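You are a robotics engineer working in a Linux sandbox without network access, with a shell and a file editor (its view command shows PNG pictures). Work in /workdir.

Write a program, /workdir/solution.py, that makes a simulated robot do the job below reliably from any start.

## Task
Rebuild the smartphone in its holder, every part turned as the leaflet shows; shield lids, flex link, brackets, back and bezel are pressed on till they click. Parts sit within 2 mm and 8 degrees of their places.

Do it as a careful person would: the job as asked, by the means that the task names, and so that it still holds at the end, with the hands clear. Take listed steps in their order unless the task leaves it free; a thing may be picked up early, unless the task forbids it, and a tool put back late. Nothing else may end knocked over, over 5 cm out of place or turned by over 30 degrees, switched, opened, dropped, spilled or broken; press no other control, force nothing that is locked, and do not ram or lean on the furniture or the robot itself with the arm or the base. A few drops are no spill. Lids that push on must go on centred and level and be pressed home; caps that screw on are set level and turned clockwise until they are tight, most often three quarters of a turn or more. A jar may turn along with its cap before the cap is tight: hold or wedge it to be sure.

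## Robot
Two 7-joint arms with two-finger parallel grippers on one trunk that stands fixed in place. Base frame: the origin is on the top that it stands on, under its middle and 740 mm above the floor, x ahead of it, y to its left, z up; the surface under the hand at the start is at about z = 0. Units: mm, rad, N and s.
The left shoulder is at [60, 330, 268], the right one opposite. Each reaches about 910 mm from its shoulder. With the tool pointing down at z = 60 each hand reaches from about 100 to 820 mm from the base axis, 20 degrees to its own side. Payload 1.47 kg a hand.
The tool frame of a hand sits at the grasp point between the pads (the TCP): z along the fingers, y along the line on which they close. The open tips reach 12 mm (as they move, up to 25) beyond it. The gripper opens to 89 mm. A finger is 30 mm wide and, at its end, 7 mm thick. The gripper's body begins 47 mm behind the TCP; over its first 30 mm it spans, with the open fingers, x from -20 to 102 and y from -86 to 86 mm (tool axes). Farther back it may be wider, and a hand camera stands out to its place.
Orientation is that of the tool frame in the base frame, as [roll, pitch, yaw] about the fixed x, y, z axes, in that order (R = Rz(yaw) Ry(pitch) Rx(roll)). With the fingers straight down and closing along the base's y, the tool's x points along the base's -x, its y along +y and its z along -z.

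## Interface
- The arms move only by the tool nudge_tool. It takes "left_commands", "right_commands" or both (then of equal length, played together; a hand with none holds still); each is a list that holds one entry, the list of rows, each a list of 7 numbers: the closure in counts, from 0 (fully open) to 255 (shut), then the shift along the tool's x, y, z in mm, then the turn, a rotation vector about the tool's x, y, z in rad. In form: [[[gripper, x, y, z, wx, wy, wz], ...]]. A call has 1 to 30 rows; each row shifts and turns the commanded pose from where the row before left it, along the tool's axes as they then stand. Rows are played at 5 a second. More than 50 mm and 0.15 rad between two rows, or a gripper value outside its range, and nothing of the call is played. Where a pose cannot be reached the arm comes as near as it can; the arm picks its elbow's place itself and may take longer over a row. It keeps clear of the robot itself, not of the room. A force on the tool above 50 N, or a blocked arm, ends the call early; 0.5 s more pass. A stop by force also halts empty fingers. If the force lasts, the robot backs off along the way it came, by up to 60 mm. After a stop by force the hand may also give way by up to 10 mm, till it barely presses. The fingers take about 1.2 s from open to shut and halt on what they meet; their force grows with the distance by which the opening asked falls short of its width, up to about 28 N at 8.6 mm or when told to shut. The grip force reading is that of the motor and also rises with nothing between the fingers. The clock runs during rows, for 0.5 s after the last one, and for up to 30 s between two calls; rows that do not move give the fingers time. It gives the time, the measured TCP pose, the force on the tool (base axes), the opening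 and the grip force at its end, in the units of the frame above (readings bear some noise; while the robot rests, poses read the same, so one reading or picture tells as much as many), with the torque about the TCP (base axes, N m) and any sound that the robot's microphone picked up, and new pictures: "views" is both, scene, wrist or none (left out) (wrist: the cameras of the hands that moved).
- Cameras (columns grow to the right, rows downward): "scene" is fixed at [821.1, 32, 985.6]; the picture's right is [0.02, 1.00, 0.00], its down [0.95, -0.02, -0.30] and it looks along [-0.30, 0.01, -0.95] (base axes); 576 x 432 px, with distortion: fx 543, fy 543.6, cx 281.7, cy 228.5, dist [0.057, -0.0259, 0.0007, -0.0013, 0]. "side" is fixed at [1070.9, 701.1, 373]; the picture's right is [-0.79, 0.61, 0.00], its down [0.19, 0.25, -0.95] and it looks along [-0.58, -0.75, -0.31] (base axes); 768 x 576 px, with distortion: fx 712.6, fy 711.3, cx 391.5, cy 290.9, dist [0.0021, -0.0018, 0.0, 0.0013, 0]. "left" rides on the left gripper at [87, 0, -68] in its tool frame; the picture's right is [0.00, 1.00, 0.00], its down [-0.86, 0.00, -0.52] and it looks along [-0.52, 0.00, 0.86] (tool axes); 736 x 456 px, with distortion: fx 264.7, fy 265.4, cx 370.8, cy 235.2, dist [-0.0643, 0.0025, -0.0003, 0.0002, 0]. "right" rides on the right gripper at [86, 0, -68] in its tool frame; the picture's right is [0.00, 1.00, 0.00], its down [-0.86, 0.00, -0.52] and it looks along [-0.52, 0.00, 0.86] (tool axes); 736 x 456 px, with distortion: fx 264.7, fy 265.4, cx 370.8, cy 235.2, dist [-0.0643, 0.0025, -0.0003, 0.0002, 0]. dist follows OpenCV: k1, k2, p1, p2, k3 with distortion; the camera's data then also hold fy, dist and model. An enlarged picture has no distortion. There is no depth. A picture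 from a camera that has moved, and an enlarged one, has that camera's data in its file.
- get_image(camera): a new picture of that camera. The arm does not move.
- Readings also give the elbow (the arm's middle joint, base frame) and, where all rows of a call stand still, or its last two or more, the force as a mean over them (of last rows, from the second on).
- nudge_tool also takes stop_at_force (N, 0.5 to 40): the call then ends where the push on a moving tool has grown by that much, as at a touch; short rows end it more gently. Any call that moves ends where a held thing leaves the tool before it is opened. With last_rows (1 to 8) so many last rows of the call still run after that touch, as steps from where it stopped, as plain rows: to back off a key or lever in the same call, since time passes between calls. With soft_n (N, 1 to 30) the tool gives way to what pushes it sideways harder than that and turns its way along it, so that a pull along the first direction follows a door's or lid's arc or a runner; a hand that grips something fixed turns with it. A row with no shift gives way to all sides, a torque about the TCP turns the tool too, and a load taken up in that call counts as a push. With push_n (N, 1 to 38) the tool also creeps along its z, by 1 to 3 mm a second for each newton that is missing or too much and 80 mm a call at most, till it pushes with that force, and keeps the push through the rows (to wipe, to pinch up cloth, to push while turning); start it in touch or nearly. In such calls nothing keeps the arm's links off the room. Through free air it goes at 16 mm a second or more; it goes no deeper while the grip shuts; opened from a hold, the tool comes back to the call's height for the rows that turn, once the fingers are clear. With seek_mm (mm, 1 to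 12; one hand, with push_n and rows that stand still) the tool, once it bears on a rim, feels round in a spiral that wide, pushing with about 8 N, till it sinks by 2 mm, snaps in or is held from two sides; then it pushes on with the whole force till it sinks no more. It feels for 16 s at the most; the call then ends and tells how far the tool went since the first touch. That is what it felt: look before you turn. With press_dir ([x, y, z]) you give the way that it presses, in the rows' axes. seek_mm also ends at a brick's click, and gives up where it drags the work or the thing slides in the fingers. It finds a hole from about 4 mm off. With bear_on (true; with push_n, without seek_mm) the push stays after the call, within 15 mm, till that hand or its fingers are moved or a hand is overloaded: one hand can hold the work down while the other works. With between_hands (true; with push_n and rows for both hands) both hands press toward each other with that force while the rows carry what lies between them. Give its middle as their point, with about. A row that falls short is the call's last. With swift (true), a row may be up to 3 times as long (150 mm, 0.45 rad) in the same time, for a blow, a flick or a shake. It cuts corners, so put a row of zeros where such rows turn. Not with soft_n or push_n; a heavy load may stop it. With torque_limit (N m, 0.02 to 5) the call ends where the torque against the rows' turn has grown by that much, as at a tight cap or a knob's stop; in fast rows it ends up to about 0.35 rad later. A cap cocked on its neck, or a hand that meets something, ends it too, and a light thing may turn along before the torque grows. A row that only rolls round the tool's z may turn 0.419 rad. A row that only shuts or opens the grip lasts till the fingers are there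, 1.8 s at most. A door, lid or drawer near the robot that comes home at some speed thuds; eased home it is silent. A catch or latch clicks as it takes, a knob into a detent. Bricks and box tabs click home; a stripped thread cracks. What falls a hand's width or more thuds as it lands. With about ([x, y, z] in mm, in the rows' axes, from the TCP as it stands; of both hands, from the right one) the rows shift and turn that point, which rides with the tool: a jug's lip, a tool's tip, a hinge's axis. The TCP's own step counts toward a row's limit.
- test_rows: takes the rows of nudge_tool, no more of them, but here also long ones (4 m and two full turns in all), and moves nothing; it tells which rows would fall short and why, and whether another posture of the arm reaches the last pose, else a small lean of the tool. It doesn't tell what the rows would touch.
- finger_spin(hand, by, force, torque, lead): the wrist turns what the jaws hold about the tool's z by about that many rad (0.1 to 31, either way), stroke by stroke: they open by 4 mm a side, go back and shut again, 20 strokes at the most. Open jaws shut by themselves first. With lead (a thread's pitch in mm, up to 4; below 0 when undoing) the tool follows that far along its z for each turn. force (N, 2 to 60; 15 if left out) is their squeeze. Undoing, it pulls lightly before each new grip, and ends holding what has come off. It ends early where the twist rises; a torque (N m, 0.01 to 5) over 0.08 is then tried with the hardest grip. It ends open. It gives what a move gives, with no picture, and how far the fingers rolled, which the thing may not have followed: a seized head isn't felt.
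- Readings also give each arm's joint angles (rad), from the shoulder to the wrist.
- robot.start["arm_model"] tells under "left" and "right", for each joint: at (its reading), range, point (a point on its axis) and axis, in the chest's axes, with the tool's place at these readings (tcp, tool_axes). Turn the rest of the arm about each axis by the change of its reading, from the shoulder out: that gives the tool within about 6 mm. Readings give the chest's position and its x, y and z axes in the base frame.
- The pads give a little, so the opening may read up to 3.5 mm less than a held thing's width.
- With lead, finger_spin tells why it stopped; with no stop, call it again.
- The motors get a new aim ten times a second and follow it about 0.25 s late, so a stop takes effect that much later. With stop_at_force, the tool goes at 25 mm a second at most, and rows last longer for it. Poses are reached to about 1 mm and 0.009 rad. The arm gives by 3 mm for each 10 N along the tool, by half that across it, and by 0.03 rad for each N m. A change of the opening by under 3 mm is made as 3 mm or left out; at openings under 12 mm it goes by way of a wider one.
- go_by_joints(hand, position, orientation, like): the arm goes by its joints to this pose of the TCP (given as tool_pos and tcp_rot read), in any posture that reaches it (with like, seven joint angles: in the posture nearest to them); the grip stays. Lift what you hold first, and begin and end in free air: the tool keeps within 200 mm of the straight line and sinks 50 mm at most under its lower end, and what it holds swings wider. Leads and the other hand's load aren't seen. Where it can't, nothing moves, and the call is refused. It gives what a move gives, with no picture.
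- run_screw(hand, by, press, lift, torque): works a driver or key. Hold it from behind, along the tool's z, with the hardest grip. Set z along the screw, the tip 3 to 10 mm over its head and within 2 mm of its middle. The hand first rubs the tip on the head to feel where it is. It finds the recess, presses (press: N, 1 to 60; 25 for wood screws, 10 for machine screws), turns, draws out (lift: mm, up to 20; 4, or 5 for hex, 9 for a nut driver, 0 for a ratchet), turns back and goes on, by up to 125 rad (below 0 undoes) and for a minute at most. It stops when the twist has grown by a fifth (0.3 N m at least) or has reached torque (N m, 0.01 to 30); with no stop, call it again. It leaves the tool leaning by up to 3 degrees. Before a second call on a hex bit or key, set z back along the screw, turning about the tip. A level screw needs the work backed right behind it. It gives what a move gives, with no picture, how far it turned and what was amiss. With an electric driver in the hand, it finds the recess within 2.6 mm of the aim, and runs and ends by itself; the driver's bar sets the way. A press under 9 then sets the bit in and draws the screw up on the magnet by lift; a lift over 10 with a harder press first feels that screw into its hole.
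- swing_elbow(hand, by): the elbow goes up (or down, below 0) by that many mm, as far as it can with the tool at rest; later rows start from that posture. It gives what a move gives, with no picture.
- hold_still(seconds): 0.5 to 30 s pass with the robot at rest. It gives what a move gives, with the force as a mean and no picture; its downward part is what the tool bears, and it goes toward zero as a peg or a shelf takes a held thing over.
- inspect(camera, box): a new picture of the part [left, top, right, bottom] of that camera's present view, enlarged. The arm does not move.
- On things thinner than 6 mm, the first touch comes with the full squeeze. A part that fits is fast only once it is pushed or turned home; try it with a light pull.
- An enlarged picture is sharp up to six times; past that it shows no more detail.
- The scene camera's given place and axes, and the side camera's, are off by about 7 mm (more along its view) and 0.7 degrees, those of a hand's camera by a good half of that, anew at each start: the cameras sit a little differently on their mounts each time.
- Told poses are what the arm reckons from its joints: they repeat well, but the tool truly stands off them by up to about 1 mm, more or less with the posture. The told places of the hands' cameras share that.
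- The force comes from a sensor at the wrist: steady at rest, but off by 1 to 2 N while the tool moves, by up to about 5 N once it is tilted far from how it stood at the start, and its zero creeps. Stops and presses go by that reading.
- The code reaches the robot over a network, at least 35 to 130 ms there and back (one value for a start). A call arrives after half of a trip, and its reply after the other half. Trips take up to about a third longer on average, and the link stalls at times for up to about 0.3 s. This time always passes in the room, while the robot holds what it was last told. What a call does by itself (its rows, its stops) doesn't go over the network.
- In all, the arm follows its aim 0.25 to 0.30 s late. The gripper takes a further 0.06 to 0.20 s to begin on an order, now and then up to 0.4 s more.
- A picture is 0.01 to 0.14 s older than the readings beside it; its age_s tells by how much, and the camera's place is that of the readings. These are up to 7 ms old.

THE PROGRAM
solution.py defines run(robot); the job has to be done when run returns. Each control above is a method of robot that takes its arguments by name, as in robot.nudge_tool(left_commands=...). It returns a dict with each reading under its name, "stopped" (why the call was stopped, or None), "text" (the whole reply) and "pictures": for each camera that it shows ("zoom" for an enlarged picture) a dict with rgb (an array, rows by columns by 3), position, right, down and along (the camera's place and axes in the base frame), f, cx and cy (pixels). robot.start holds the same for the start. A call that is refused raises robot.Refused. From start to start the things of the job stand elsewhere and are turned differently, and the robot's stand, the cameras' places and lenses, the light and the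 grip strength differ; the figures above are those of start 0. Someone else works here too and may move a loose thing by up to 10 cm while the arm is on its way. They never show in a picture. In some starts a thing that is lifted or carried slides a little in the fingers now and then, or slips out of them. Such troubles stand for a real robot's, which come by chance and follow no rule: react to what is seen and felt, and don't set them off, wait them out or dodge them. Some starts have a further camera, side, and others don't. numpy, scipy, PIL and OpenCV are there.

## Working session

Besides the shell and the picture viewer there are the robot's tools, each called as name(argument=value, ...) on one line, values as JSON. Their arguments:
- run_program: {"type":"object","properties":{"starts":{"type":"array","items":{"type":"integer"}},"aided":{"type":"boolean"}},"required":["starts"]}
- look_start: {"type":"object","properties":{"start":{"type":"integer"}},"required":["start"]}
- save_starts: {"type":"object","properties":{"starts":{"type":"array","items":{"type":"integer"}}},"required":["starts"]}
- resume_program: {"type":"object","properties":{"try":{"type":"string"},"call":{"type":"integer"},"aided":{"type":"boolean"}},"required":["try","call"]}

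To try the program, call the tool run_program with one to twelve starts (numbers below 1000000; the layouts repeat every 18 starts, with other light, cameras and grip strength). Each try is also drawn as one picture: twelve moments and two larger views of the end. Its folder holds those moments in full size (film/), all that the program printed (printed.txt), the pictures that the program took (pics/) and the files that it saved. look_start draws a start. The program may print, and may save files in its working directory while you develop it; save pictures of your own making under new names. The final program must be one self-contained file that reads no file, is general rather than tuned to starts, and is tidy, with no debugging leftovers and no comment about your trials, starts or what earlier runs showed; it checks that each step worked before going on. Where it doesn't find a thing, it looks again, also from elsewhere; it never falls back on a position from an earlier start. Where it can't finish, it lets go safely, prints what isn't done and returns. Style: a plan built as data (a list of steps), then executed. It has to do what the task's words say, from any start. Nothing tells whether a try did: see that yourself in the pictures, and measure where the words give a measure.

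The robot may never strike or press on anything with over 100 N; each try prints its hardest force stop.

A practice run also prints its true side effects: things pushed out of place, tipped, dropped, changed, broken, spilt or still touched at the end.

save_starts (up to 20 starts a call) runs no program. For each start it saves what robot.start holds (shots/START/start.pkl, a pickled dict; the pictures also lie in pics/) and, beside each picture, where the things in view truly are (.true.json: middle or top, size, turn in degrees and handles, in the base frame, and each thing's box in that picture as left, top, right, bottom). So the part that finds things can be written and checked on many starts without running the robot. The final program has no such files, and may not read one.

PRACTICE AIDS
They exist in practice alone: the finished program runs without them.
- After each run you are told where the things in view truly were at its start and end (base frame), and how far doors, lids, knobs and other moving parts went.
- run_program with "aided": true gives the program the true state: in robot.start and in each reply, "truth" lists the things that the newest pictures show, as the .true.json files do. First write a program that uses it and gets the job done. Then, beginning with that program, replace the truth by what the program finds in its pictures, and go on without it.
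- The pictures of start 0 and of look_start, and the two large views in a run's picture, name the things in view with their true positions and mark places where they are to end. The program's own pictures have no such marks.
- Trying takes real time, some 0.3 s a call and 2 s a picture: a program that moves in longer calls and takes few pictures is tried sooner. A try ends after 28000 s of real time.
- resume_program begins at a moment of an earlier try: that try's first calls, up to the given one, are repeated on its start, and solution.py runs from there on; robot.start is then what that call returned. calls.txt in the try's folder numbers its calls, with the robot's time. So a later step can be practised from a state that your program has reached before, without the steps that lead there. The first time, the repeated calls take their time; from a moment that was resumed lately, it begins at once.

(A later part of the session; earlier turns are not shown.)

```bash
cd /workdir && cat src/h_stock.py
```

```text
# ---------------------------------------------------------------- the loose parts

LIKELY, SURE, MARKED = 0.3, 0.5, 0.4
PATCH = 85


class Stock:
    """Finds the loose parts: a survey from high above gives leads, and a close look settles each of them."""

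    def __init__(self, bench):
        self.bench = bench
        self.leads, self.spots, self.bare = [], [], []
        self.stands, self.whereabouts, self.fixtures, self.doubted = {}, {}, [], []
        self.strict, self.elusive, self.wary = True, None, 0

    @property
    def wanted(self):
        return [part for part in PARTS if part not in self.bench.seated]

    def blocks(self, without):
        return [b for part, lead in sort_out(self.leads).items() if part is not without and lead.score > SURE
                for b in part.shape.blocks(lead.pose)]

    def forget(self, part):
        self.leads = [lead for lead in self.leads if lead.part is not part]

    def expect_near(self, part, place):
        """The part has left the place where it lay and is now somewhere round this one."""
        self.forget(part)
        self.whereabouts[part] = place

    def expect(self, part, pose):
        self.expect_near(part, pose.p)
        self.leads.append(Sighting(part, pose, 0.9))

    def clear(self, sighting):
        """Forget what was seen where the sighting is."""
        self.leads = [lead for lead in self.leads if not lead.rivals(sighting)]
        self.spots = [(place, view) for place, view in self.spots if not sighting.covers(place)]

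    def take(self, sighting):
        """The part has been picked up; its stand, if it had one, stays behind."""
        part, pose = sighting.part, sighting.pose
        self.clear(sighting)
        self.doubted, self.elusive = [], None
        self.fixtures = [place for place in self.fixtures if not sighting.covers(place)]
        if abs(pose.p[2] - STAND_HEIGHT - self.bench.mat) < 2 and pose.tilt < 0.07 and not self.bench.on_holder(pose.p):
            self.stands.setdefault(part, pose)
        self.expect(part, pose)

    def astray(self, place):
        """How far a place lies outside the inner part of the mat."""
        hull = cv2.convexHull(np.float32([spot[:2] for spot, _ in self.bare] or [self.bench.frame.p[:2]]))
        return max(0, -cv2.pointPolygonTest(hull, place[:2].tolist(), True))

    def may_be_stand(self, sighting):
        """Whether an empty stand may be what was seen; they are pale, and they stay where they are."""
        place = sighting.middle
        if sighting.pose.tilt < 1 or sighting.marks > MARKED or self.astray(place) > 15:
            return False
        if sighting.part in self.whereabouts:
            return (any(apart(place, fixture) < 8 for fixture in self.fixtures)
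                    or any(Sighting(part, pose, 1).covers(place) for part, pose in self.stands.items()))
        return abs(sighting.span[1] - STAND_HEIGHT - self.bench.mat) < 2.5

    def doubt(self, sighting):
        """What speaks against a sighting: that it has led to nothing, or that it may be a stand."""
        failures = sum(apart(sighting.middle, other) < 6 for other in self.doubted)
        return 0.25 * self.may_be_stand(sighting) + 0.05 * min(3, failures) if self.strict else 0.015 * failures

    def survey(self, y):
        """Note the large parts, the small things and the bare places in the strip of table across y."""
        bench = self.bench
        arm = bench.use(bench.arms[int(y < 0)])
        view = bench.overview(y, STRIP + 30)
        middle, half = np.array([(NEAR + FAR) / 2, y, bench.mat]), np.array([(FAR - NEAR) / 2, STRIP + 5])
        self.leads = [lead for lead in self.leads if abs(lead.middle[1] - y) > STRIP - 10]
        self.spots, self.bare = ([item for item in items if abs(item[0][1] - y) > STRIP] for items in (self.spots, self.bare))
        for part in self.wanted:
            if part.large:
                self.leads += recognise([view], part, middle + (STAND_HEIGHT + part.shape.middle[2]) * Z, half - (20, 0))
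        plan = Plan(view, middle + 4 * Z, half + 25, 1.0)
        self.bare += [(place, room) for place, room in plan.bare(12) if abs(place[1] - y) <= STRIP]
        known = FRAME.blocks(bench.frame) + [part.shape.bounds(lead.pose) for part, lead in sort_out(self.leads).items()
                                             if part.large and lead.score > 0.65]
        places = [place for place in plan.spots(known) if np.all(np.abs(place - middle)[:2] < half)
                  and not (bench.on_holder(place) or bench.behind_leaflet(place))]
        places.sort(key=lambda place: place[1])
        self.fixtures += [] if self.whereabouts else places
        keep('over', view, y=y, spots=np.array(places), bare=self.bare)  # DEV
        while places:
            group = places[:1]
            for place in sorted(places[1:], key=lambda other: apart(other, group[0])):
                if np.all(np.ptp([*group, place], axis=0)[:2] < (135, 70)):
                    group.append(place)
            places = [place for place in places if not any(place is member for member in group)]
            zoom = arm.look(group, 22)
            keep('zoom', zoom, y=y, spots=np.array(group))  # DEV
            self.spots += [(place, zoom) for place in group]
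            self.leads += [lead for place in group for part in self.wanted if not part.large
                           for lead in self.guess(part, place, zoom, LEVEL)]
        self.leads = [lead for lead in self.leads if lead.score > LIKELY]
        log('survey', y, len(self.spots), [(l.part.name[:9], l.middle[:2].round(), round(l.score, 2)) for l in sort_out(self.leads).values() if abs(l.middle[1] - y) < 115])  # DEV

    def guess(self, part, place, view, band):
        """Leads for a part at a spot, on the mat or, if it is of the kind that comes on one, on a stand."""
        height = self.bench.mat + STAND_HEIGHT * (part.clicks or part.turns == 1) + part.shape.middle[2]
        return recognise([view], part, np.array([*place[:2], height]), max(12, part.shape.radius), band)

    def comb(self, part, place, spin=0.0):
        """Search the patch round a place, on the mat and on the holder, for a part that lies any way up."""
        bench = self.bench
        arm = bench.arm_for(place[1])
        arm.set_opening(FULL_WIDTH)
        place = np.array([*place[:2], bench.mat])
        arm.face(place, arm.outward(place) + spin + np.array([0, -0.8, 0.8, -1.6, 1.6]), 230 + part.shape.radius, 0.15)
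        view = arm.look([place], PATCH + part.shape.radius)
        heights = (0, 12, FRAME_HEIGHT + 2) if bench.on_holder(place, PATCH) else (0,)
        leads = [lead for height in heights for band in (LEVEL, *ASKEW)
                 for lead in recognise([view], part, place + (height + part.shape.middle[2]) * Z, PATCH, band, tries=3)
                 if lead.score > LIKELY and not bench.mistaken(lead)
                 and bench.on_holder(lead.middle, 10 if height else -10) == bool(height)]
        self.leads += [replace(lead, score=lead.score - apart(lead.middle, place) / 1000) for lead in leads]
        keep('comb', view, part=part.name, place=place)  # DEV
        log('comb', place, [(l.middle.round(), round(np.degrees(l.pose.tilt)), round(l.score, 2), self.doubt(l)) for l in sorted(leads, key=lambda l: -l.score)[:5]])  # DEV

    def searches(self, part, last):
        """Ever wider searches for a part that was last seen at a place."""
        lines = [line for stations in (STATIONS, OTHER_STATIONS) for line in sorted(stations, key=lambda y: abs(y - last[1]))]
        patches = [(x, y) for x in np.linspace(NEAR + 70, FAR - 70, 3) for y in np.arange(-560, 561, 160)]
        return [*(partial(self.comb, part, last, spin) for spin in (0, 1.5) if part in self.whereabouts),
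                partial(self.survey, np.clip(last[1], -550, 550)), partial(self.comb, part, self.bench.frame.p),
                *(partial(self.survey, line) for line in lines[:6]),
                *(partial(self.comb, part, patch) for patch in sorted(patches, key=partial(apart, last))[:6]),
                *(partial(self.survey, line) for line in lines[6:]),
                *(partial(self.comb, part, patch, 1.5) for patch in sorted(patches, key=partial(apart, last)))]

    def seek(self, part, wary):
        """The part's sighting from near by and the views behind it, or None; wary counts the setbacks in a row."""
        lead = max((lead for lead in self.leads if lead.part is part), key=lambda lead: lead.score, default=None)
        trusted = lead and lead.score > 0.65
        last = lead.middle if trusted else self.whereabouts.get(part, lead.middle if lead else self.bench.frame.p)
        self.wary, self.strict, tried = wary, part is not self.elusive, []
        found = self.follow(part, SURE, 1 if trusted else 3)
        if not (found or trusted or part in self.whereabouts):
            found = self.follow_odd(part, tried)
        searches = self.searches(part, last)
        for strict, search in [(True, search) for search in searches[:8 * self.strict]] + [(False, s) for s in searches]:
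            if found:
                break
            self.strict, self.elusive = strict, None if strict else part
            with suppress(Setback):
                search()
            found = self.follow(part, SURE) or self.follow_odd(part, tried)
        return found

    def follow_odd(self, part, tried):
        """Try the spots that nothing else explains for the part lying askew."""
        known = [lead for lead in sort_out(self.leads).values() if lead.score > 0.65]
        for place, view in self.spots:
            old = part in self.whereabouts and any(apart(place, fixture) < 3 for fixture in self.fixtures)
            if not (old or any(place is other for other in tried) or any(lead.covers(place, -1) for lead in known)):
                tried.append(place)
                self.leads += [lead for band in ASKEW for lead in self.guess(part, place, view, band)]
        return self.follow(part, LIKELY)

    def follow(self, part, least, count=3):
        """Look closely at the part's best leads."""
        def promise(lead):
            rival = max((other.score for other in self.leads if other.part is not part and other.rivals(lead)), default=0)
            return lead.score - self.doubt(lead) - max(0, rival - lead.score) * (1 if self.strict else 0.4)

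        for _ in range(count):
            lead = max((lead for lead in self.leads if lead.part is part), key=promise, default=None)
            if not lead or promise(lead) < least:
                return None
            with suppress(Setback):
                found = self.close_up(lead)
                if found:
                    return found

    def identify(self, views, parts, place, blocks, askew):
        """The best sighting of each part at a place; one lies face up if its marks show, and none lies below the table."""
        floor = self.bench.mat * self.bench.on_holder(place, 40)
        sightings = [sighting for part in parts for band in (LEVEL, *ASKEW * askew)
                     for sighting in recognise(views, part, place, 14, band, blocks, 3, floor)
                     if not self.bench.mistaken(sighting)]
        proven = [s for s in sightings if s.marks > MARKED and s.score > SURE]
        weighed = []
        for s in sightings:
            blank = s.marks <= MARKED and s.pose.tilt < 1
            outdone = any(p.part is s.part and (p.pose.tilt < 1 or p.score > s.score - 0.15) for p in proven)
            sunk = floor - 1.5 - s.span[0]
            odd = s.pose.tilt > 0.03 and (s.pose.tilt < 3.11 or bool(s.part.shape.marks))
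            if s in proven or not (blank or outdone):
                weighed.append(replace(s, score=s.score - 0.08 * odd - 0.04 * max(0, sunk)))
        return sort_out(weighed)

    def close_up(self, lead):
        """Settle what lies at a lead; gives the sighting and the views if it is the lead's part."""
        bench, part, place = self.bench, lead.part, lead.middle
        rivals = {part} | {other.part for other in self.leads if other.rivals(lead) and other.score > 0.4}
        self.leads = [other for other in self.leads if other.part is not part or not other.rivals(lead)]
        arm = bench.arm_for(place[1])
        arm.set_opening(min(FULL_WIDTH, 30 + part.shape.radius))
        blocks = bench.built(bench.frame) if bench.on_holder(place, 30) else []
        yaws = arm.outward(place) + np.roll([0, 0.8, -0.8, 1.6, -1.6, 2.4, -2.4], -(self.wary % 5))
        views, found = [], {}
        for slant in (0, 0.55, 0.55):
            arm.face(place, yaws, 140 + 40 * slant + part.shape.radius, slant, blocks=blocks)
            views.append(arm.look([place], part.shape.radius + 25))
            keep('close', views[-1], part=part.name, P=lead.pose)  # DEV
            if len(views) > 1 + bool(self.wary or not part.shape.marks):
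                found = self.identify(views, rivals, place, blocks, len(views) > 2)
                log('  close', part.name, place, [(s.part.name[:9], s.middle, round(np.degrees(s.pose.tilt)), round(s.score, 2), self.doubt(s)) for s in found.values()])  # DEV
                if part in found and found[part].score > 0.76:
                    break
            now = arm.outward(place) + wrap(heading(arm.aim) - arm.outward(place))
            yaws = now + (np.array([1.2, -1.2, 0.7, -0.7]) if slant else np.array([0, 0.8, -0.8, 1.6, -1.6]))
        found = {s.part: s for s in found.values() if s.score - self.doubt(s) > SURE - 0.07 * (not self.strict)}
        for sighting in found.values():
            self.clear(sighting)
        self.leads += [replace(s, score=s.score + 0.3) for s in found.values()]
        return (found[part], views) if part in found else None

    def bare_places(self, part, near, lane):
        """Places where the part can be set down with a lane of that length round it, the best first."""
        others = self.blocks(part) + FRAME.blocks(self.bench.frame)
        need = part.shape.radius + 28 + lane
        rated = [(max(0, need - min(room, *(b.distance(place) for b in others))) / 4 + apart(place, near) / 150, place)
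                 for place, room in self.bare]
        return sorted(rated, key=lambda item: item[0])
```

```bash
cd /workdir && cat src/i_job.py
```

```text
# ---------------------------------------------------------------- fitting a part

ATTEMPTS = 24
HARDEST_PRESS = 40.0
GIVE, SIDE_GIVE, SAG = 0.3, 0.15, 0.025      # mm for each N: the arm along and across the tool, and the holder
TIPPING, LANE = (1.25, 1.42, 1.6), 28.0


class Fitter:
    """Brings one part from wherever it lies into its seat."""

    def __init__(self, bench, stock, part):
        self.bench, self.stock, self.part = bench, stock, part
        self.held, self.failed, self.depth = None, [], part.depth
        self.moves = self.shoves = self.balks = self.doubts = self.pushes = self.presses = self.upsets = 0

    @property
    def arm(self):
        return self.bench.arm

    @property
    def stuck(self):
        """Whether the part has to come off the holder, so that what lies under it can be checked."""
        return self.upsets >= 3

    def run(self):
        """Tells whether the part is home; if not, it lies clear of the holder."""
        bench, stock, part = self.bench, self.stock, self.part
        trouble, wary = "it would not lie flat", 0
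        for arm in bench.arms:
            arm.heard = False
        for _ in range(ATTEMPTS):
            try:
                if wary:
                    self.let_go()
                log('==', part.name, snap(self))  # DEV
                found = stock.seek(part, wary)
                if not found:
                    trouble = "it was not found"
                    break
                if self.stuck and not bench.on_holder(found[0].middle):
                    return False
                if self.advance(*found):
                    self.upsets += 1
                    self.settle()
                    stock.forget(part)
                    bench.seated.append(part)
                    return True
                wary = 0
            except Setback as setback:
                trouble, wary = setback, wary + 1
                log('SETBACK', setback)  # DEV
        raise Setback(trouble)

    def advance(self, sighting, views):
        """Do what brings the part a step further; tells whether it should now be at its seat."""
        part, pose = self.part, self.on_frame(sighting, views)
        offset = part.offset(pose)
        if offset < 1.0 + 0.3 * part.clicks and self.doubts < 2:
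            self.doubts += 1
            return True
        near = offset < 8 or (offset < 16 and pose.tilt < 0.5 and len(self.failed) > 1)
        if near and self.pushes < 4 and (self.failed or not (part.tall or self.stuck)):
            self.push_home(pose)
            return True
        if offset >= 8 and part.clicks and self.bench.on_holder(sighting.middle, -10):
            self.upsets += 3
        choice = self.choose(sighting, views[0])
        if isinstance(choice, Stroke):
            self.shove(sighting, choice)
            return False
        self.take(sighting, choice)
        if not choice.seat:
            self.set_aside(choice.tips)
            return False
        self.put_in(choice)
        return True

    def on_frame(self, sighting, views):
        """The part's pose in the frame's axes; if it lies on the frame, it is measured against that anew."""
        bench, shape = self.bench, self.part.shape
        if bench.on_holder(sighting.middle, -20):
            views = [bench.tied(view, shape.blocks(sighting.pose)) for view in views]
            if all(views):
                pose, _ = fit(views, shape, bench.frame.inv @ sighting.pose, (1, 1, 1, 0.1, 0.1, 0.1), blocks=bench.built())
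                sighting.pose = bench.frame @ pose
                log('  on frame', fmt(Pose(self.part.seat).inv @ pose), round(_, 2))  # DEV
        return bench.frame.inv @ sighting.pose

    def let_go(self):
        """After a setback: set down what the hand still holds, and get clear."""
        arm = self.arm
        if arm.holding:
            self.set_aside()
        else:
            arm.grip(min(FULL_WIDTH, arm.width + 4))
            arm.go(raised(arm.aim))

    def choose(self, sighting, view):
        """Pick the arm, and a grasp for the seat if the part lies well, else one for a bare place or a shove."""
        bench, part, pose = self.bench, self.part, sighting.pose
        around = Surroundings(sighting, view, self.stock, self.failed)
        grasps = rough_grasps(part, self.depth, pose, around.bearing)
        options = [bench.easiest((around.rate(g, pose), [pose @ g.tool], g) for g in grasps)]
        if options[0][0] > 4.5:
            options.append(bench.easiest(
                (cost + 2.5 + self.shoves, [s.start, s.start.moved(s.way)], s) for cost, s in around.strokes()))
        if pose.tilt < 0.07 and not self.stuck:
            grasps = [*seat_grasps(part, self.depth, bench.built(), bench.tippy)]
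            detour = min(g.cost for g in grasps) + 1.0 + 2 * self.moves + 3 * part.large
            options.append(bench.easiest(
                (around.rate(g, pose) - detour, [pose @ g.tool, bench.frame @ g.seat @ g.tool], g) for g in grasps))
        cost, arm, choice = min(options, key=lambda option: option[0])
        if cost > HOPELESS + 4 * (len(self.failed) + self.balks):
            self.balks += 1
            log(' hopeless', [round(float(o[0]), 2) for o in options])  # DEV
            raise Setback("the fingers cannot get at it")
        log(' choose', arm.side, 'costs', [round(float(o[0]), 2) for o in options], *((round(choice.cost, 2), 'w', choice.width, 'tool', fmt(choice.tool), 'seat', bool(choice.seat), 'lift', round(choice.lift, 2), round(choice.floor, 2), 'tips', choice.tips) if isinstance(choice, Grasp) else ('DRAG' if choice.leans else 'SHOVE', fmt(choice.start), choice.way)))  # DEV
        keep('clutter', view, part=part.name, P=pose, G=pose @ choice.tool if isinstance(choice, Grasp) else choice.start, w=getattr(choice, 'width', 0), chart=np.packbits(around.clutter > 0), n=around.clutter.shape)  # DEV
        bench.use(arm)
        return choice

    def note_failure(self, soles, why):
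        self.failed.append(soles)
        raise Setback(why)

    def hover(self, tool, width, least):
        """The tool pose, raised by least or till the fingers clear the holder."""
        room = headroom(tool(finger_soles(width, PICK_GAP)), self.bench.built(self.bench.frame), 3)
        return tool.moved(max(least, 4 - room) * Z)

    def shove(self, sighting, stroke):
        """Move the part away from what keeps the fingers off it."""
        arm, way = self.arm, stroke.way
        self.shoves += 1
        arm.set_opening(0)
        arm.travel(self.hover(stroke.start, 0, 22), stroke.start)
        wanted = stroke.start.p[2] - tip_length(0)
        if arm.feel(arm.tip_height - wanted + 6 * stroke.leans, stride=1):
            if arm.tip_height > wanted + 1.5 + stroke.leans:
                self.note_failure(arm.pose(finger_soles(0)), "the fingers met something")
            if not stroke.leans:
                arm.rise(1)
        low = arm.aim
        if not arm.go(low.moved(way), stride=2, stop_at_force=4):
            self.shoves += 2
        log('  shoved', arm.pose.p - low.p, round(arm.tip_height - wanted, 2), arm.read('force'), arm.reply['stopped'])  # DEV
        slack = unit(way) * (not stroke.leans)
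        self.stock.expect(self.part, sighting.pose.moved(arm.aim.p - low.p - 2.5 * slack))
        back = arm.aim.moved(-3 * slack)
        arm.go(back, raised(back))

    def refit(self, sighting, within):
        """Look again at the part, which should be at the sighting's height and within that far of it."""
        bench, shape, pose = self.bench, self.part.shape, sighting.pose
        view = self.arm.look_at(shape, pose)
        blocks = bench.built(bench.frame) if bench.on_holder(pose.p, 30) else []
        starts = pose, search_near(view, shape, pose, within, max(0.4, shape.radius / 60))[1]
        seen, score = max((fit([view], shape, start, (1, 1, 0.02, 0.003, 0.003, 0.05), blocks=blocks) for start in starts),
                          key=lambda item: item[1] - 0.02 * apart(item[0].p, pose.p))
        keep('refit', view, part=self.part.name, P=seen)  # DEV
        log('  refit', seen.p - pose.p, round(score, 2))  # DEV
        if score * colour_score([view], shape, seen, blocks) ** 0.7 < min(0.35, 0.45 * sighting.score):
            raise Setback("it is no longer there")
        sighting.pose = seen

    def reach_round(self, sighting, grasp):
        """Bring the open fingers down beside the part, and correct the sighting's height by touch."""
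        arm, bench, shape = self.arm, self.bench, self.part.shape
        arm.set_opening(min(FULL_WIDTH, grasp.width + grasp.gap))
        tool = sighting.pose @ grasp.tool
        bottom, top = np.sort(shape.bounds(sighting.pose).corners()[:, 2])[[0, -1]]
        arm.travel(self.hover(tool, grasp.width, max(20, top - lowest(tool) + 15)), tool)
        self.refit(sighting, 5)
        pose, tool = sighting.pose, sighting.pose @ grasp.tool
        arm.go(self.hover(tool, grasp.width, top + 8 - lowest(tool)))
        if bottom > bench.mat + 18 or (0.07 < pose.tilt < 3.07 and (self.part.large or bench.on_holder(pose.p, 5))):
            arm.feel(arm.tip_height - tip_level(tool, arm.width), stride=1)
        else:
            stand = STAND_HEIGHT * (abs(bottom - STAND_HEIGHT - bench.mat) < 2)
            touched = arm.feel(arm.tip_height - bottom + stand + 2)
            error = min((arm.tip_height + height - bottom for height in (0, stand)), key=abs)
            if touched and -3 < error < (1.3 if grasp.seat else 0):
                sighting.pose = pose.moved(error * Z)
            log('  touch', touched, round(error, 2), arm.read('force'))  # DEV
        wanted = tip_level(sighting.pose @ grasp.tool, arm.width)
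        ground = bench.mat + 1 if -2.5 < bottom - bench.mat < 1 else bottom
        if arm.tip_height > max(wanted + grasp.spare + min(0.6, 0.15 * len(self.failed)), ground + 1):
            log('  above wanted', round(arm.tip_height - wanted, 2))  # DEV
            self.note_failure(grasp.soles(arm.pose), "the fingers met something")
        wanted = min(wanted - 0.1, tip_level(tool, arm.width) + 0.3)
        for step in range(3):
            if abs(wanted - arm.tip_height) < 0.5 or (not step and arm.tip_height > wanted):
                break
            arm.rise(np.round(wanted - arm.tip_height))
        log('  depth error', round(wanted - arm.tip_height, 2))  # DEV

    def draw_out(self, pose):
        """Pull the held part from under the rim of the tray that bears the frame."""
        points = self.bench.frame.inv(pose(self.part.solid))
        inset = np.array([TRAY.w, TRAY.h]) / 2 + 1.5 - np.abs(points[:, :2])
        under = (points[:, 2] < TRAY.z0 + 1) & np.all(inset > 0, axis=1)
        if under.any():
            k = inset[under].max(0).argmin()
            way = self.bench.frame.R[:, k] * np.sign(points[under, k].mean())
            self.arm.go(self.arm.aim.moved(inset[under, k].max() * way), stride=2, stop_at_force=5)

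    def take(self, sighting, grasp):
        """Pick the part up, and note its pose in the tool's axes."""
        arm, part = self.arm, self.part
        self.stock.doubted.append(sighting.middle)
        self.reach_round(sighting, grasp)
        if grasp.seat:
            self.refit(sighting, 1.5)
        self.held, soles = arm.pose.inv @ sighting.pose, grasp.soles(arm.pose)
        arm.grip(grasp.width - SQUEEZE)
        log('  shut', arm.width, arm.read('grip_force'), arm.read('force'))  # DEV
        if self.bench.on_holder(sighting.middle) and arm.width > grasp.width + grasp.gap - PICK_GAP + 1.5:
            arm.grip(grasp.width + grasp.gap)
            self.note_failure(soles, "the fingers caught something else")
        self.draw_out(sighting.pose)
        if not (arm.holding and arm.rise(10) and arm.holding):
            self.failed += [soles] * (self.depth > part.depth)
            self.depth = min(self.depth + 0.5, part.depth + 1)
            raise Setback("the fingers lost it")
        self.stock.take(sighting)
        self.failed, self.balks, self.doubts, self.pushes = [], 0, 0, 0
        if grasp.seat:
            if abs(arm.width - grasp.width) > 0.7:
                raise Setback("it sits askew in the fingers")
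            grip = Pose((grasp.body.x, grasp.body.y, 0))
            squared = turn(-wrap(self.held.yaw, np.pi / 2) * Z) @ self.held.R
            self.held = Pose((self.held @ grip).p * (1, 0, 1), squared) @ grip.inv
            self.sight_held(arm.look_at(part.shape, arm.pose @ self.held), first=True)

    def sight_held(self, view, first=False):
        """Measure the held part's pose, or check it. To the camera, a sag looks much like a slide along the fingers."""
        shape, pose, reaches = self.part.shape, view.tool @ self.held, (14, 7, 3, 2, 1.5)
        seen, score = fit([view], shape, pose, (1, 1, 1 if self.part is BACK else 0.05, 0.02, 0.02, 0.02), reaches)
        changed = score < 0.3 or np.linalg.norm(seen.p - pose.p) > (1.0 if first else 0.6)
        log('  held', view.tool.R.T @ (seen.p - pose.p), np.degrees(rotvec_of(seen.R @ pose.R.T)), round(score, 2), self.arm.width)  # DEV
        if changed:
            sagged = (fit([view], shape, pose.moved(-sag * Z), (0.15, 0.15, 1, 0.03, 0.03, 0.02), reaches) for sag in (1, 2, 3))
            seen, score = max((*sagged, (seen, score - 0.05)), key=lambda item: item[1])
            log('  SLID', view.tool.R.T @ (seen.p - pose.p), np.degrees(rotvec_of(seen.R @ pose.R.T)), round(score, 2))  # DEV
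        keep('held', view, part=self.part.name, P=seen)  # DEV
        if score < 0.3 or apart(seen.p, pose.p) > 2.5 or seen.tilt > pose.tilt + 0.1:
            raise Setback("it slid in the fingers")
        if first or changed:
            self.held = view.tool.inv @ seen

    def carry(self, goal, low):
        """Travel with the part; if it falls on the way, it is expected near the hand."""
        arm = self.arm
        try:
            arm.travel(goal, low)
        finally:
            if not arm.holding:
                self.stock.expect_near(self.part, (arm.pose @ self.held).p)
        if not arm.holding:
            raise Setback("it slipped out of the fingers")

    def stance(self, yaw, pitch, place):
        """The tool pose in which the held part, or else the hand, touches down at a place."""
        shape, tool = self.part.shape, upright(0, 0, 0, yaw, -pitch)
        bottom = min(lowest(tool), shape.bounds(tool @ self.held).corners()[:, 2].min())
        return tool.moved((*(place - (tool @ self.held)(shape.middle))[:2], place[2] - bottom))

    def tumble(self, tool):
        """The way in which the held part has to be toppled to lie face up; zero unless it stands on edge."""
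        up = (tool @ self.held).R[:, 2]
        return -unit(up * (1, 1, 0)) * (-0.7 < up[2] < 0.5)

    def resting_poses(self, tips):
        """The tool poses in which the held part may be set down, roughly the best first, each after its cost."""
        arm, stand, held = self.arm, self.stock.stands.get(self.part), upright(0, 0, 0, 0) @ self.held
        if stand and not tips and held.tilt < 0.3 and abs(wrap(held.yaw, np.pi / 2)) < 0.05:
            for yaw in stand.yaw - held.yaw + np.pi * np.arange(2):
                yield -1, self.stance(yaw, 0, stand.p)
        for pitch in TIPPING if tips else (0,):
            trial = self.stance(0, pitch, 0 * Z)
            lane = LANE * self.tumble(trial).any()
            if pitch <= min(TIPPING) or (lane and lowest(trial) > 1):
                places = self.stock.bare_places(self.part, arm.pose.p, lane)
                for cost, place in places[:30] + places[30::10]:
                    for wrist in (0, 0.5, -0.5, 1, -1, 1.5, -1.5):
                        tool = self.stance(arm.outward(place) + wrist, pitch, np.array([*place[:2], self.bench.mat]))
                        way = LANE * self.tumble(tool)
                        brink = self.stock.astray(place + 2 * way) if lane else 0
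                        yield cost + 4 * (max(TIPPING) - pitch) + 0.2 * brink, tool.moved(-way)

    def set_aside(self, tips=False):
        """Set the held part down on its stand or on a bare place of the mat, with the hand tipped over if need be.

        A part that is left on its edge is let go on the move, so that it tumbles onto its underside.
        """
        arm, bench, part = self.arm, self.bench, self.part
        things = bench.built(bench.frame) + self.stock.blocks(part)
        things += [Block(Pose(place), np.full(3, 8)) for place, _ in self.stock.spots]
        best = np.inf, None
        for cost, tool in self.resting_poses(tips):
            if cost < best[0]:
                sweep = 3.5 * LANE * self.tumble(tool)
                hand = np.vstack([tool(HAND[:, :3]) + t * sweep for t in (0, 0.5, 1)])
                cost += max(0, 6 - min(np.min(thing.distance(hand) - np.tile(HAND[:, 3], 3)) for thing in things))
                if cost < best[0]:
                    cost += 2.5 * max(arm.strain(tool), arm.strain(tool.moved(sweep)) if sweep.any() else 0)
                    best = min(best, (cost, (tool, sweep)), key=lambda item: item[0])
        if not best[1]:
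            raise Setback("there is no bare place for it")
        tool, sweep = best[1]
        log(' aside', round(best[0], 2), fmt(tool), sweep)  # DEV
        self.moves += 1
        self.carry(tool.moved(8 * Z), tool)
        touched = arm.feel(16)
        log('  down', touched, arm.pose.p - tool.p, arm.read('force'), arm.read('joint angles'))  # DEV
        pose, opening = arm.pose @ self.held, min(FULL_WIDTH, arm.width + 6)
        if sweep.any():
            arm.rise(3)
            arm.play([arm.aim.moved(t * sweep / 4) for t in range(1, 5)], openings=(arm.opening, arm.opening, opening + 4))
            log('  swept', arm.reply['stopped'])  # DEV
        arm.grip(opening)
        if tips or sweep.any():
            self.stock.expect_near(part, pose(part.shape.middle) + sweep / 2)
        else:
            self.stock.expect(part, pose)
        arm.go(raised(arm.aim))

    def sight_goal(self, grasp, check=False):
        """The seat's exact pose in a new picture, or None where the holder has gone."""
        arm, bench, part, base = self.arm, self.bench, self.part, self.part.base
        view = arm.look_at(part.shape, arm.pose @ self.held, 30)
        if check:
            self.sight_held(view)
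        blocks = part.shape.blocks(arm.pose @ self.held)
        frame = bench.sight_frame(view, blocks)
        if frame and base:
            seen, score = fit([view], base.shape, frame @ Pose(base.seat), (0.3, 0.3, 0.02, 0.001, 0.001, 0.01),
                              (3, 2, 1.5), blocks + bench.built(frame, base))
            log('     base', fmt((frame @ Pose(base.seat)).inv @ seen), round(score, 2))  # DEV
            frame = seen @ Pose(base.seat).inv if score > 0.5 else frame
        if frame and check: keep('seat', view, part=part.name, P=arm.pose @ self.held, F=frame)  # DEV
        return frame and frame @ grasp.seat

    def over_seat(self, grasp, hover):
        """Carry the part over its seat; gives the seat's exact pose."""
        arm, bench = self.arm, self.bench
        for _ in range(2):
            tool = bench.frame @ grasp.seat @ self.held.inv
            self.carry(tool.moved((hover + 5) * Z), tool)
            seat = self.sight_goal(grasp, check=True)
            if seat:
                return seat
            bench.use(bench.other)
            try:
                bench.find_holder()
            finally:
                bench.use(arm)
        raise Setback("the holder keeps moving")

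    def steer(self, grasp, seat, hover, tolerance):
        """Bring the held part exactly over its seat, by sight for the last bit; gives the seat's pose."""
        arm, part = self.arm, self.part
        for step in range(12):
            goal = seat.moved(hover * Z)
            if part.misfit(arm.pose @ self.held, goal) < 0.6 and abs((arm.pose @ self.held).p[2] - goal.p[2]) < 1:
                seat = self.sight_goal(grasp) or seat
                log('     resight', goal.inv(seat.moved(hover * Z).p))  # DEV
                goal = seat.moved(hover * Z)
            misfit = part.misfit(arm.pose @ self.held, goal)
            shift, rotvec = best_step(arm.pose, self.held, goal, part)
            log('     steer', round(misfit, 2), shift, np.round(rotvec / ANGLE_STEP), arm.read('joint angles') if misfit > 1 else '')  # DEV
            if not arm.holding or not shift[2] and (misfit < tolerance + 0.015 * step or not np.any([shift, rotvec])):
                break
            arm.play([arm.aim.moved(shift, rotvec)], still=2, stop_at_force=4)
        return seat

    def lower(self, steps):
        """Sink by single millimetres till something is met, and ease off it again; gives the part's lowest pose."""
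        arm, free = self.arm, self.arm.read("force")[2]
        for _ in range(steps):
            if arm.holding and arm.read("force")[2] - free < 1.5:
                arm.rise(-1)
        pose = arm.pose @ self.held
        log('     force', round(arm.read("force")[2] - free, 1))  # DEV
        for _ in range(2):
            if arm.read("force")[2] - free > 0.8:
                arm.rise(1)
        return pose

    def put_in(self, grasp):
        """Lower the part into its seat as far as the fingers allow, and let it go."""
        arm, part = self.arm, self.part
        clear = max(part.rim, grasp.lift)
        hover = grasp.floor if grasp.floor > clear else clear + 1.5
        seat = self.over_seat(grasp, hover)
        self.stock.expect(part, seat)
        for attempt in range(5):
            tolerance = 0.15 + 0.04 * attempt
            seat = self.steer(grasp, seat, hover, tolerance)
            log('  steered', fmt(seat.inv @ arm.pose @ self.held))  # DEV
            if part.misfit(arm.pose @ self.held, seat) > 0.6 and arm.holding:
                continue
            pose = self.lower(int(np.clip(hover - grasp.floor + 0.5, 0, 7)))
            log('     down', (seat.inv @ pose).p, round(part.misfit(pose, seat), 2), 'eased', (seat.inv @ arm.pose @ self.held).p)  # DEV
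            if (seat.inv @ pose).p[2] < part.rim - 0.9 or not arm.holding:
                break
            seat = self.sight_goal(grasp) or seat
            log('     seen', (seat.inv @ arm.pose @ self.held).p, round(part.misfit(arm.pose @ self.held, seat), 2))  # DEV
            if part.misfit(arm.pose @ self.held, seat) < tolerance + 0.15 or attempt == 4:
                break
            arm.rise(1)
        arm.grip(grasp.width + RELEASE_GAP)
        arm.rise(25)

    def check(self):
        """See that the part is at its seat; gives how far off it is."""
        offset = self.bench.sight_seat(self.bench.examine(self.part), self.part)
        if offset > 2.6:
            raise Setback("it is not at its seat")
        return offset

    def push_home(self, pose):
        """Push a part that lies on the rim of its seat from the side, till it drops in."""
        arm, bench, part = self.arm, self.bench, self.part
        self.pushes += 1
        self.stock.expect(part, bench.frame @ Pose(part.seat))
        strokes = sorted(strokes_on(part, pose, bench.built()), key=lambda stroke: -stroke[0])[:12]
        merit, start, end = max(strokes, key=lambda stroke: stroke[0] - 0.3 * arm.strain(bench.frame @ stroke[1]))
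        arm.set_opening(0)
        arm.travel((bench.frame @ start).moved(12 * Z), bench.frame @ start)
        frame = bench.sight_frame(arm.look_at(FRAME, bench.frame), part.shape.blocks(bench.frame @ pose))
        if not frame:
            raise Setback("the holder has moved")
        start, end = frame @ start, frame @ end
        drop = np.floor(arm.tip_height - start.p[2] + tip_length(0))
        log('  push', fmt(Pose(part.seat).inv @ pose), round(merit, 2), fmt(frame.inv @ start), round(arm.tip_height - drop - frame.p[2], 2))  # DEV
        if arm.feel(drop, stride=1):
            raise Setback("the fingers met something")
        low, ahead, free = arm.aim, unit(end.p - start.p), arm.read("force")
        for _ in range(20):
            if (arm.pose.p - end.p) @ ahead > 0.2 * self.pushes or np.linalg.norm(arm.read("force") - free) > 6:
                break
            arm.go(arm.aim.moved(ahead), still=2)
            log('  pushed', round((arm.pose.p - end.p) @ ahead, 2), arm.read('force') - free, arm.reply['stopped'])  # DEV
        arm.go(low, low.moved(28 * Z), still=0)

    def press(self, spot):
        """Press with the shut fingers, ever harder if the part is to click; gives its height over its seat.

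        The arm bends sideways under the load, so each step also gives way to the sideways force.
        """
        arm, part, frame = self.arm, self.part, self.bench.frame
        top = np.add(part.seat, (*spot, part.top))
        options = sorted(presses_on(top, self.bench.built()), key=lambda option: -option[1])[:8]
        tool = frame @ max(options, key=lambda option: option[1] - 0.3 * arm.strain(frame @ option[0]))[0]
        arm.set_opening(0)
        arm.travel(tool.moved(7 * Z), tool)
        free = arm.read("force")
        arm.feel(10, stride=1)
        start, highest = arm.aim, 1.95 + 0.2 * self.presses if part.clicks else 2.8
        self.presses += 1
        for steps_left in range(14 if part.clicks else 1, -1, -1):
            force = arm.read("force") - free
            height = frame.inv((*arm.pose.p[:2], arm.tip_height))[2] - top[2] + SAG * force[2]
            step = min(2.0, GIVE * ((HARDEST_PRESS if part.clicks else 7) - force[2]))
            if start is arm.aim: log('     touch', round(height, 2), force)  # DEV
            if arm.heard or height > highest + 0.6 * (arm.aim is not start) or step < 0.5 or not steps_left:
                break
            arm.play([arm.aim.moved((*(1.5 * SIDE_GIVE * force[:2]), -step))], still=2)
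        log('     press', round(height, 2), force, arm.heard, arm.reply['stopped'] or '')  # DEV
        arm.go(start, start.moved(25 * Z), still=0)
        return height

    def settle(self):
        """Make sure that the part is home: by its click if it has one, else by sight."""
        offset = self.check()
        if self.part.clicks:
            heights = [self.press(spot) for spot in self.part.spots if not self.arm.heard]
            home = self.arm.heard or (self.doubts and max(heights) < 0.35)
        else:
            if 1.0 < offset < 1.9:
                self.press((0, 0))
                offset = self.check()
            home = offset < 1.0 + 0.3 * self.doubts
        if not home:
            raise Setback("it did not go home")
```

```bash
cd /workdir && cat src/f_grasp.py src/j_plan.py
```

```text
# ---------------------------------------------------------------- choosing grasps and strokes

PICK_GAP, RELEASE_GAP, SQUEEZE = 5.0, 3.0, 2.0
SHOVES, DRAGS = (16, 45, 90), (10, 30, 70)
BACK_PITCH = 0.4
STEP_SCATTER = 0.25


@dataclass
class Grasp:
    """How the hand holds a part: the tool's pose in the part's axes, and where the part is then taken."""
    tool: Pose
    body: Box
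    width: float
    cost: float
    gap: float = PICK_GAP
    spare: float = 0.6      # how much higher the fingers may stay
    seat: Pose = None       # None: the part is only set aside
    lift: float = 0.0       # how far above its seat the fingers come to rest on something
    floor: float = 0.0      # how far above its seat they have to stay, lest they upset a neighbour
    tips: bool = False      # the hand tips over as it sets it aside

    def soles(self, tool):
        return tool(finger_soles(self.width, self.gap))

    def sweeps(self, tool, points):
        """Which of the points lie under the open fingers."""
        x, y, _ = np.abs(tool.inv(points)).T
        return (x < 17.5) & (y > self.width / 2 - 1) & (y < (self.width + self.gap) / 2 + 8.5)


def seat_grasps(part, depth, blocks, tippy):
    """The grasps on a part that lies flat, rated by how far the fingers let it go in (frame axes)."""
    for body, side in itertools.product(part.bodies, part.sides):
        width = (body.h, body.w)[side % 2]
        for offset in np.arange(-10.5, 11, 1.5) if width + PICK_GAP < FULL_WIDTH else ():
            tool = upright(body.x, body.y, body.z1 - depth + tip_length(width), side * np.pi / 2)
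            tool = tool @ Pose((offset, 0, 0))
            soles = tool(finger_soles(width, RELEASE_GAP))
            for seat in part.seats():
                lift = max(0.0, -headroom(seat(soles), blocks, 0.3))
                floor = 1.2 - headroom(seat(soles), tippy, 0.3)
                height = max(lift, floor, part.rim - 1.4)
                room = min((b.distance(seat(soles) + height * Z).min() for b in tippy), default=np.inf)
                cost = 0.003 * offset ** 2 + height + max(0, 2 - room)
                yield Grasp(tool, body, width, cost, seat=seat, lift=lift, floor=floor)


def closing_ways(part, pose, bearing):
    """Ways to close the fingers on a part: the direction, the width that they may end at, and a cost if it is unusual.

    A small part may also be taken across its corners, at turns counted from bearing.
    """
    size, level = np.ptp(part.solid, axis=0), np.flatnonzero(np.abs(pose.R[2]) < 0.6)
    for k, sign in itertools.product(level, SIGNS):
        yield sign * pose.R[:, k], size[k], 0.7 * (1 - k not in part.sides)
    for yaw in () if part.large else bearing + np.arange(24) * np.pi / 12:
        yield turn(yaw * Z) @ Y, size[level].min(), 1.5


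def tipping_holds(part, body, x, overturned):
    """Offsets and pitches of the hand that let it tip a part over, which spans x along the fingers' width.

    A small part is taken at the fingers' far corner, so that the tipped hand can set it down. A long one is taken
    by its end with the hand pitched the other way, so that it can be stood up and beyond.
    """
    if overturned and np.ptp(x) > 29:
        return [(x.max() - max(body.corner, 5.5 - body.z1 + body.z0) - PAD_CORNER, BACK_PITCH)]
    return [] if overturned and part.large else [(10, 0), (11.5, 0)]


def rough_grasps(part, depth, pose, bearing):
    """The grasps that bring a part, however it lies, to a bare place and a step nearer to lying flat."""
    points, up = pose(part.solid), pose.R[:, 2]
    for body, (axis, least, unusual) in itertools.product(part.bodies, closing_ways(part, pose, bearing)):
        box = body.placed(pose)
        tool = upright(*box.pose.p[:2], 0, np.arctan2(-axis[0], axis[1]))
        (x, y, _), z = tool.inv(points).T, points[:, 2]
        reach = max(14.5, np.ptp(tool.inv(box.corners())[:, 0]) / 2 - 6)
        holds = [(share * reach, 0, False, unusual + 3 * (pose.tilt > 0.87) + share ** 2 + share ** 8)
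                 for share in np.linspace(-1, 1, 21)]
        if unusual < 1 and abs(up @ axis) < 0.6 and not -2.6 < np.arctan2(up @ tool.R[:, 0], up[2]) < 0.87:
            endwise = up[2] < -0.5 and least < max(body.w, body.h)
            holds += [(offset, pitch, True, unusual + (0.1 if pitch else 0.5 + endwise))
                      for offset, pitch in tipping_holds(part, body, x, up[2] < -0.5) if tool.inv(pose.p)[0] < 10]
        for offset, pitch, tips, cost in holds:
            ends = np.sort(y[np.abs(x - offset) < 18])[[0, -1]]
            extent, skin = np.ptp(ends), 0.7 + np.ptp(z) * abs(axis[2])
            faces = [z[(np.abs(x - offset) < 14.5) & (np.abs(y - end) < skin)] for end in ends]
            if all(map(len, faces)) and extent + PICK_GAP < FULL_WIDTH - 2:
                top, width = min(map(max, faces)), min(least, extent)
                deep = max(depth, (0.9 if pitch else 0.6) * (top - min(map(min, faces))))
                corner = Pose((PAD_CORNER, 0, tip_length(width)))
                grip = tool.moved((top - deep + tip_length(width)) * Z) @ Pose((offset, ends.mean(), 0))
                grip = grip @ corner @ Pose(R=turn(-pitch * Y)) @ corner.inv
                cost += 3 * abs(axis[2]) + 2 * max(0, 2.5 - top + z.min())
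                yield Grasp(pose.inv @ grip, body, width, cost, extent - width + PICK_GAP,
                            spare=deep - min(part.depth, 3.5) + 0.6, tips=tips)


@dataclass
class Stroke:
    """A move of the shut fingers that pushes a part from the side, or leans on it and drags it along."""
    start: Pose
    way: np.ndarray
    leans: bool = False

    def soles(self):
        return np.vstack([self.start(finger_soles(0)) + t * self.way for t in along(self.way)])


def along(way):
    return np.linspace(0, 1, 2 + int(np.linalg.norm(way) / 10))


class Surroundings:
    """What stands round a loose part: known things, whatever else a view shows, and where the fingers have failed."""

    def __init__(self, sighting, view, stock, failed):
        bench, part, (bottom, _) = stock.bench, sighting.part, sighting.span
        own = part.shape.bounds(sighting.pose)
        self.part, self.pose, self.bench, self.stock = part, sighting.pose, bench, stock
        self.bearing = bench.frame.yaw * bench.on_holder(sighting.middle, 40)
        self.blocks = bench.built(bench.frame) + stock.blocks(part)
        self.plan = Plan(view, sighting.middle, part.shape.radius + 60, 0.5)
        self.clutter = self.plan.clutter(own) * (not bench.on_holder(sighting.middle))
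        self.ground = bottom + (MAT_THICKNESS + 1.5) * self.plan.mat(own) * (bottom < bench.mat - 2)
        self.slides = abs(bottom - bench.mat) > 2
        self.suspects = [(points, self.plan.sample(self.clutter, points) + 0.02) for points in failed]

    def step_up(self, points):
        """How far the points would have to rise to clear the mat, where the part lies on the table beside it."""
        ground = self.plan.sample(self.ground, points)
        return np.max((ground - points[:, 2])[ground > self.ground.min()], initial=0)

    def hindrance(self, points, spare=0.0):
        """A cost for bringing the points down to where they are."""
        lowest_points = points[points[:, 2] < points[:, 2].min() + 1]
        return (2 * max(0, -headroom(points, self.blocks, 1.2) - spare) + np.clip(8 * (self.step_up(points) - spare), 0, 12)
                + min(1.5, 60 * self.plan.sample(self.clutter, lowest_points).mean())
                + max(0, 4 - self.bench.arm.leaflet.distance(points).min()))

    def rate(self, grasp, pose):
        tool = pose @ grasp.tool
        return grasp.cost + self.hindrance(grasp.soles(tool), grasp.spare) + sum(
            min(4, 8 * np.average(grasp.sweeps(tool, points), weights=odds)) for points, odds in self.suspects)

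    def outcome(self, way):
        """A cost for moving the part that way and taking it there; it is kept from the table's edge."""
        part, bench, middle = self.part, self.bench, self.pose(self.part.shape.middle)
        points = self.pose(part.solid)
        path = np.vstack([points + t * way + 1.5 * Z for t in along(way)[1:]])
        falls = bench.on_holder(middle) and not bench.on_holder(middle + way, -4)
        pose = self.pose.moved(way + falls * (bench.mat - points[:, 2].min()) * Z)
        brink = (self.stock.astray(middle + way) - self.stock.astray(middle)) * (unit(way)[0] > -0.5)
        return (np.linalg.norm(way) / 60 + 2 * falls + 2 * max(0, brink - 2)
                + min(10, 2 * max(0, -headroom(path, self.blocks, -1.2)) + 8 * self.step_up(middle + way * along(way)[:, None] - Z))
                + min((self.rate(grasp, pose) for grasp in rough_grasps(part, part.depth, pose, self.bearing)), default=4))

    def shoves(self):
        """Strokes from the side, each after its cost."""
        part, pose = self.part, self.pose
        points, level = pose(part.solid), pose.R[:, np.argmin(np.abs(pose.R[2]))]
        for side, length in itertools.product(range(4), SHOVES if part.large else SHOVES[:2]):
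            tool = upright(*pose(part.shape.middle)[:2], tip_length(0), np.arctan2(level[1], level[0]) + side * np.pi / 2)
            way, local = -length * tool.R[:, 1], tool.inv(points)
            outcome, near = self.outcome(way), points[local[:, 1] > local[:, 1].max() - 3, 2].max()
            for share in np.linspace(-1, 1, 9):
                start = tool @ Pose((share * (np.ptp(local[:, 0]) / 2 + 10), local[:, 1].max() + TIP_THICKNESS + 2.5, 0))
                soles = Stroke(start, way).soles()
                lift = max(points[:, 2].min() + 1, 0.7 - headroom(soles, self.blocks, 0.7), self.step_up(soles) - 1)
                start = start.moved(lift * Z)
                cost = outcome + self.hindrance(start(finger_soles(0)), 1) + 3 * max(0, 2 + lift - near) + share ** 2
                yield cost, Stroke(start, way)

    def drags(self):
        """Strokes on the part's top, each after its cost; it slides on the table and the holder, but not on the mat."""
        points = self.pose(self.part.solid)
        top = np.r_[points[points[:, 2] > points[:, 2].max() - 1, :2].mean(0), points[:, 2].max() + tip_length(0)]
        for eighth, length in itertools.product(range(8 * self.slides), DRAGS):
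            way = turn((self.bearing + eighth * np.pi / 4) * Z) @ (length * X)
            outcome = self.outcome(way)
            for side, x, y in itertools.product(range(4), (0, -7, 7, -13, 13), (0, -4, 4)):
                stroke = Stroke(upright(*top, self.bearing + side * np.pi / 2) @ Pose((x, y, 0)), way, leans=True)
                yield outcome + self.hindrance(stroke.soles()) + 0.004 * x ** 2 + 0.04 * y ** 2, stroke

    def strokes(self):
        """Strokes that bring the part to where it is easier to take, each after its cost."""
        for cost, stroke in (*self.shoves(), *self.drags()):
            yield cost + sum(4 * np.average(np.abs(stroke.start.inv(soles)[:, :2] / (16, 7)).max(1) < 1, weights=odds)
                             for soles, odds in self.suspects), stroke


def presses_on(top, blocks):
    """Poses of the shut fingers on the spot top, each with the room that is left over other things."""
    for side in range(4):
        for offset in (0, -4, 4, -8, 8):
            tool = upright(top[0], top[1], top[2] + tip_length(0), side * np.pi / 2) @ Pose((offset, 0, 0))
            yield tool, min(headroom(tool(finger_soles(0)), blocks, 0.7), 0.8) - 0.02 * abs(offset)


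def strokes_on(part, pose, blocks):
    """Sideways strokes of the shut fingers that push a part back over its seat: merit, start and end (frame axes)."""
    seat = min(part.seats(), key=partial(part.misfit, pose))
    for box, side in itertools.product(part.bodies, range(4)):
        tool = seat @ upright(box.x, box.y, tip_length(0), side * np.pi / 2)
        corners = pose([(box.x + i * box.w / 2, box.y + j * box.h / 2, box.z1) for i in SIGNS for j in SIGNS])
        reach, half = tool.inv(corners)[:, 1], (box.h, box.w)[side % 2] / 2
        overhang, edge = reach.max() - half, corners[np.argsort(reach)[2:], 2].mean() - seat.p[2]
        for offset in np.arange(-12, 12.1, 3):
            end = tool @ Pose((offset, half + TIP_THICKNESS, 0))
            start = end @ Pose((0, max(overhang, 0) + 2, 0))
            soles = np.vstack([each(finger_soles(0)) for each in (start, end)])
            lift = max(edge - 4.5, 0.3 - headroom(soles, blocks, 0.3))
            need = np.clip(overhang, 0, 2) + 0.1 * overhang + edge - box.z1
            merit = need + np.interp(edge - lift, (0.3, 1, 3.5), (-3, 0, 0.8)) - 0.02 * abs(offset)
            yield merit, start.moved(lift * Z), end.moved(lift * Z)


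def best_step(tool, held, goal, part):
    """The step that is likely to bring a held part nearest to its goal, as a shift and a turn.

    The arm moves by whole millimetres, and not exactly; a lean by half degrees makes up the fractions.
    """
    corners = part.corners()
    level = np.round(rotvec_of(goal.R @ (tool @ held).R.T) / ANGLE_STEP)
    steps = []
    for lean in itertools.product(range(-3, 4), range(-3, 4), range(-1, 2)):
        rotvec = (level + lean) * ANGLE_STEP
        pose = tool.moved(0, rotvec) @ held
        for shift in np.round(goal.p - pose.p) * np.array([(1, 1, 1), (0, 0, 1)]):
            errors = goal.inv(pose(corners) + shift) - corners
            error = np.hypot(np.abs(errors[:, :2]).max(), STEP_SCATTER * shift[:2].any())
            steps.append((error + 0.15 * np.ptp(errors[:, 2]) + 0.03 * rotvec.any(), shift, rotvec))
    return min(steps, key=lambda step: step[0])[1:]


# ---------------------------------------------------------------- the plan

def make_plan(bench, stock):
    """The job as a list of steps: what each achieves, how often it is tried, and its action with the arguments."""
    def fit_part(part):
        for _ in range(3):
            if Fitter(bench, stock, part).run():
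                return
            review()
        raise Setback("it does not go into its seat")

    def review():
        displaced = bench.displaced()
        for part in displaced:
            bench.seated.remove(part)
            stock.expect(part, bench.frame @ Pose(part.seat))
        for part in displaced:
            fit_part(part)

    plan = [("find the leaflet", 1, bench.find_leaflet), ("find the holder", 2, bench.find_holder)]
    for arm in bench.arms:
        plan += [(f"gauge the {arm.side} camera", 3, bench.calibrate, arm.side),
                 (f"gauge the {arm.side} finger tips", 3, bench.gauge_tips)]
        plan += [("survey the table", 2, stock.survey, y) for y in STATIONS if y * arm.sign > 0]
    for panel in LEAFLET:
        plan += [(f"fit the {part.name}", 1, fit_part, part) for part in panel]
        if BACK not in panel and BEZEL not in panel:
            plan.append(("check the parts in the frame", 1, review))
    return plan


def carry_out(step):
    """Gives what went wrong at the last try, or None when the step is done."""
    _, tries, action, *arguments = step
    trouble = None
    for _ in range(tries):
        try:
            return action(*arguments)
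        except Setback as setback:
            trouble = setback
            log('STEP SETBACK', setback)  # DEV
    return trouble


def withdraw(bench):
    """Set down whatever a hand holds, and park both."""
    for arm in sorted(bench.arms, key=lambda each: each is not bench.arm):
        if arm.holding:
            arm.feel(arm.tip_height + 2)
            arm.grip(arm.width + 6)
        try:
            bench.park(arm)
        except Setback:
            arm.rise(100)


def run(robot):
    bench = Bench(robot)
    plan = make_plan(bench, Stock(bench))
    for number, step in enumerate(plan):
        trouble = carry_out(step)
        if trouble:
            print(f"Could not {step[0]}: {trouble}.")
            print("Not done:", "; ".join(dict.fromkeys(later[0] for later in plan[number:])))
            break
    else:
        print("The phone is rebuilt.")
    withdraw(bench)
```

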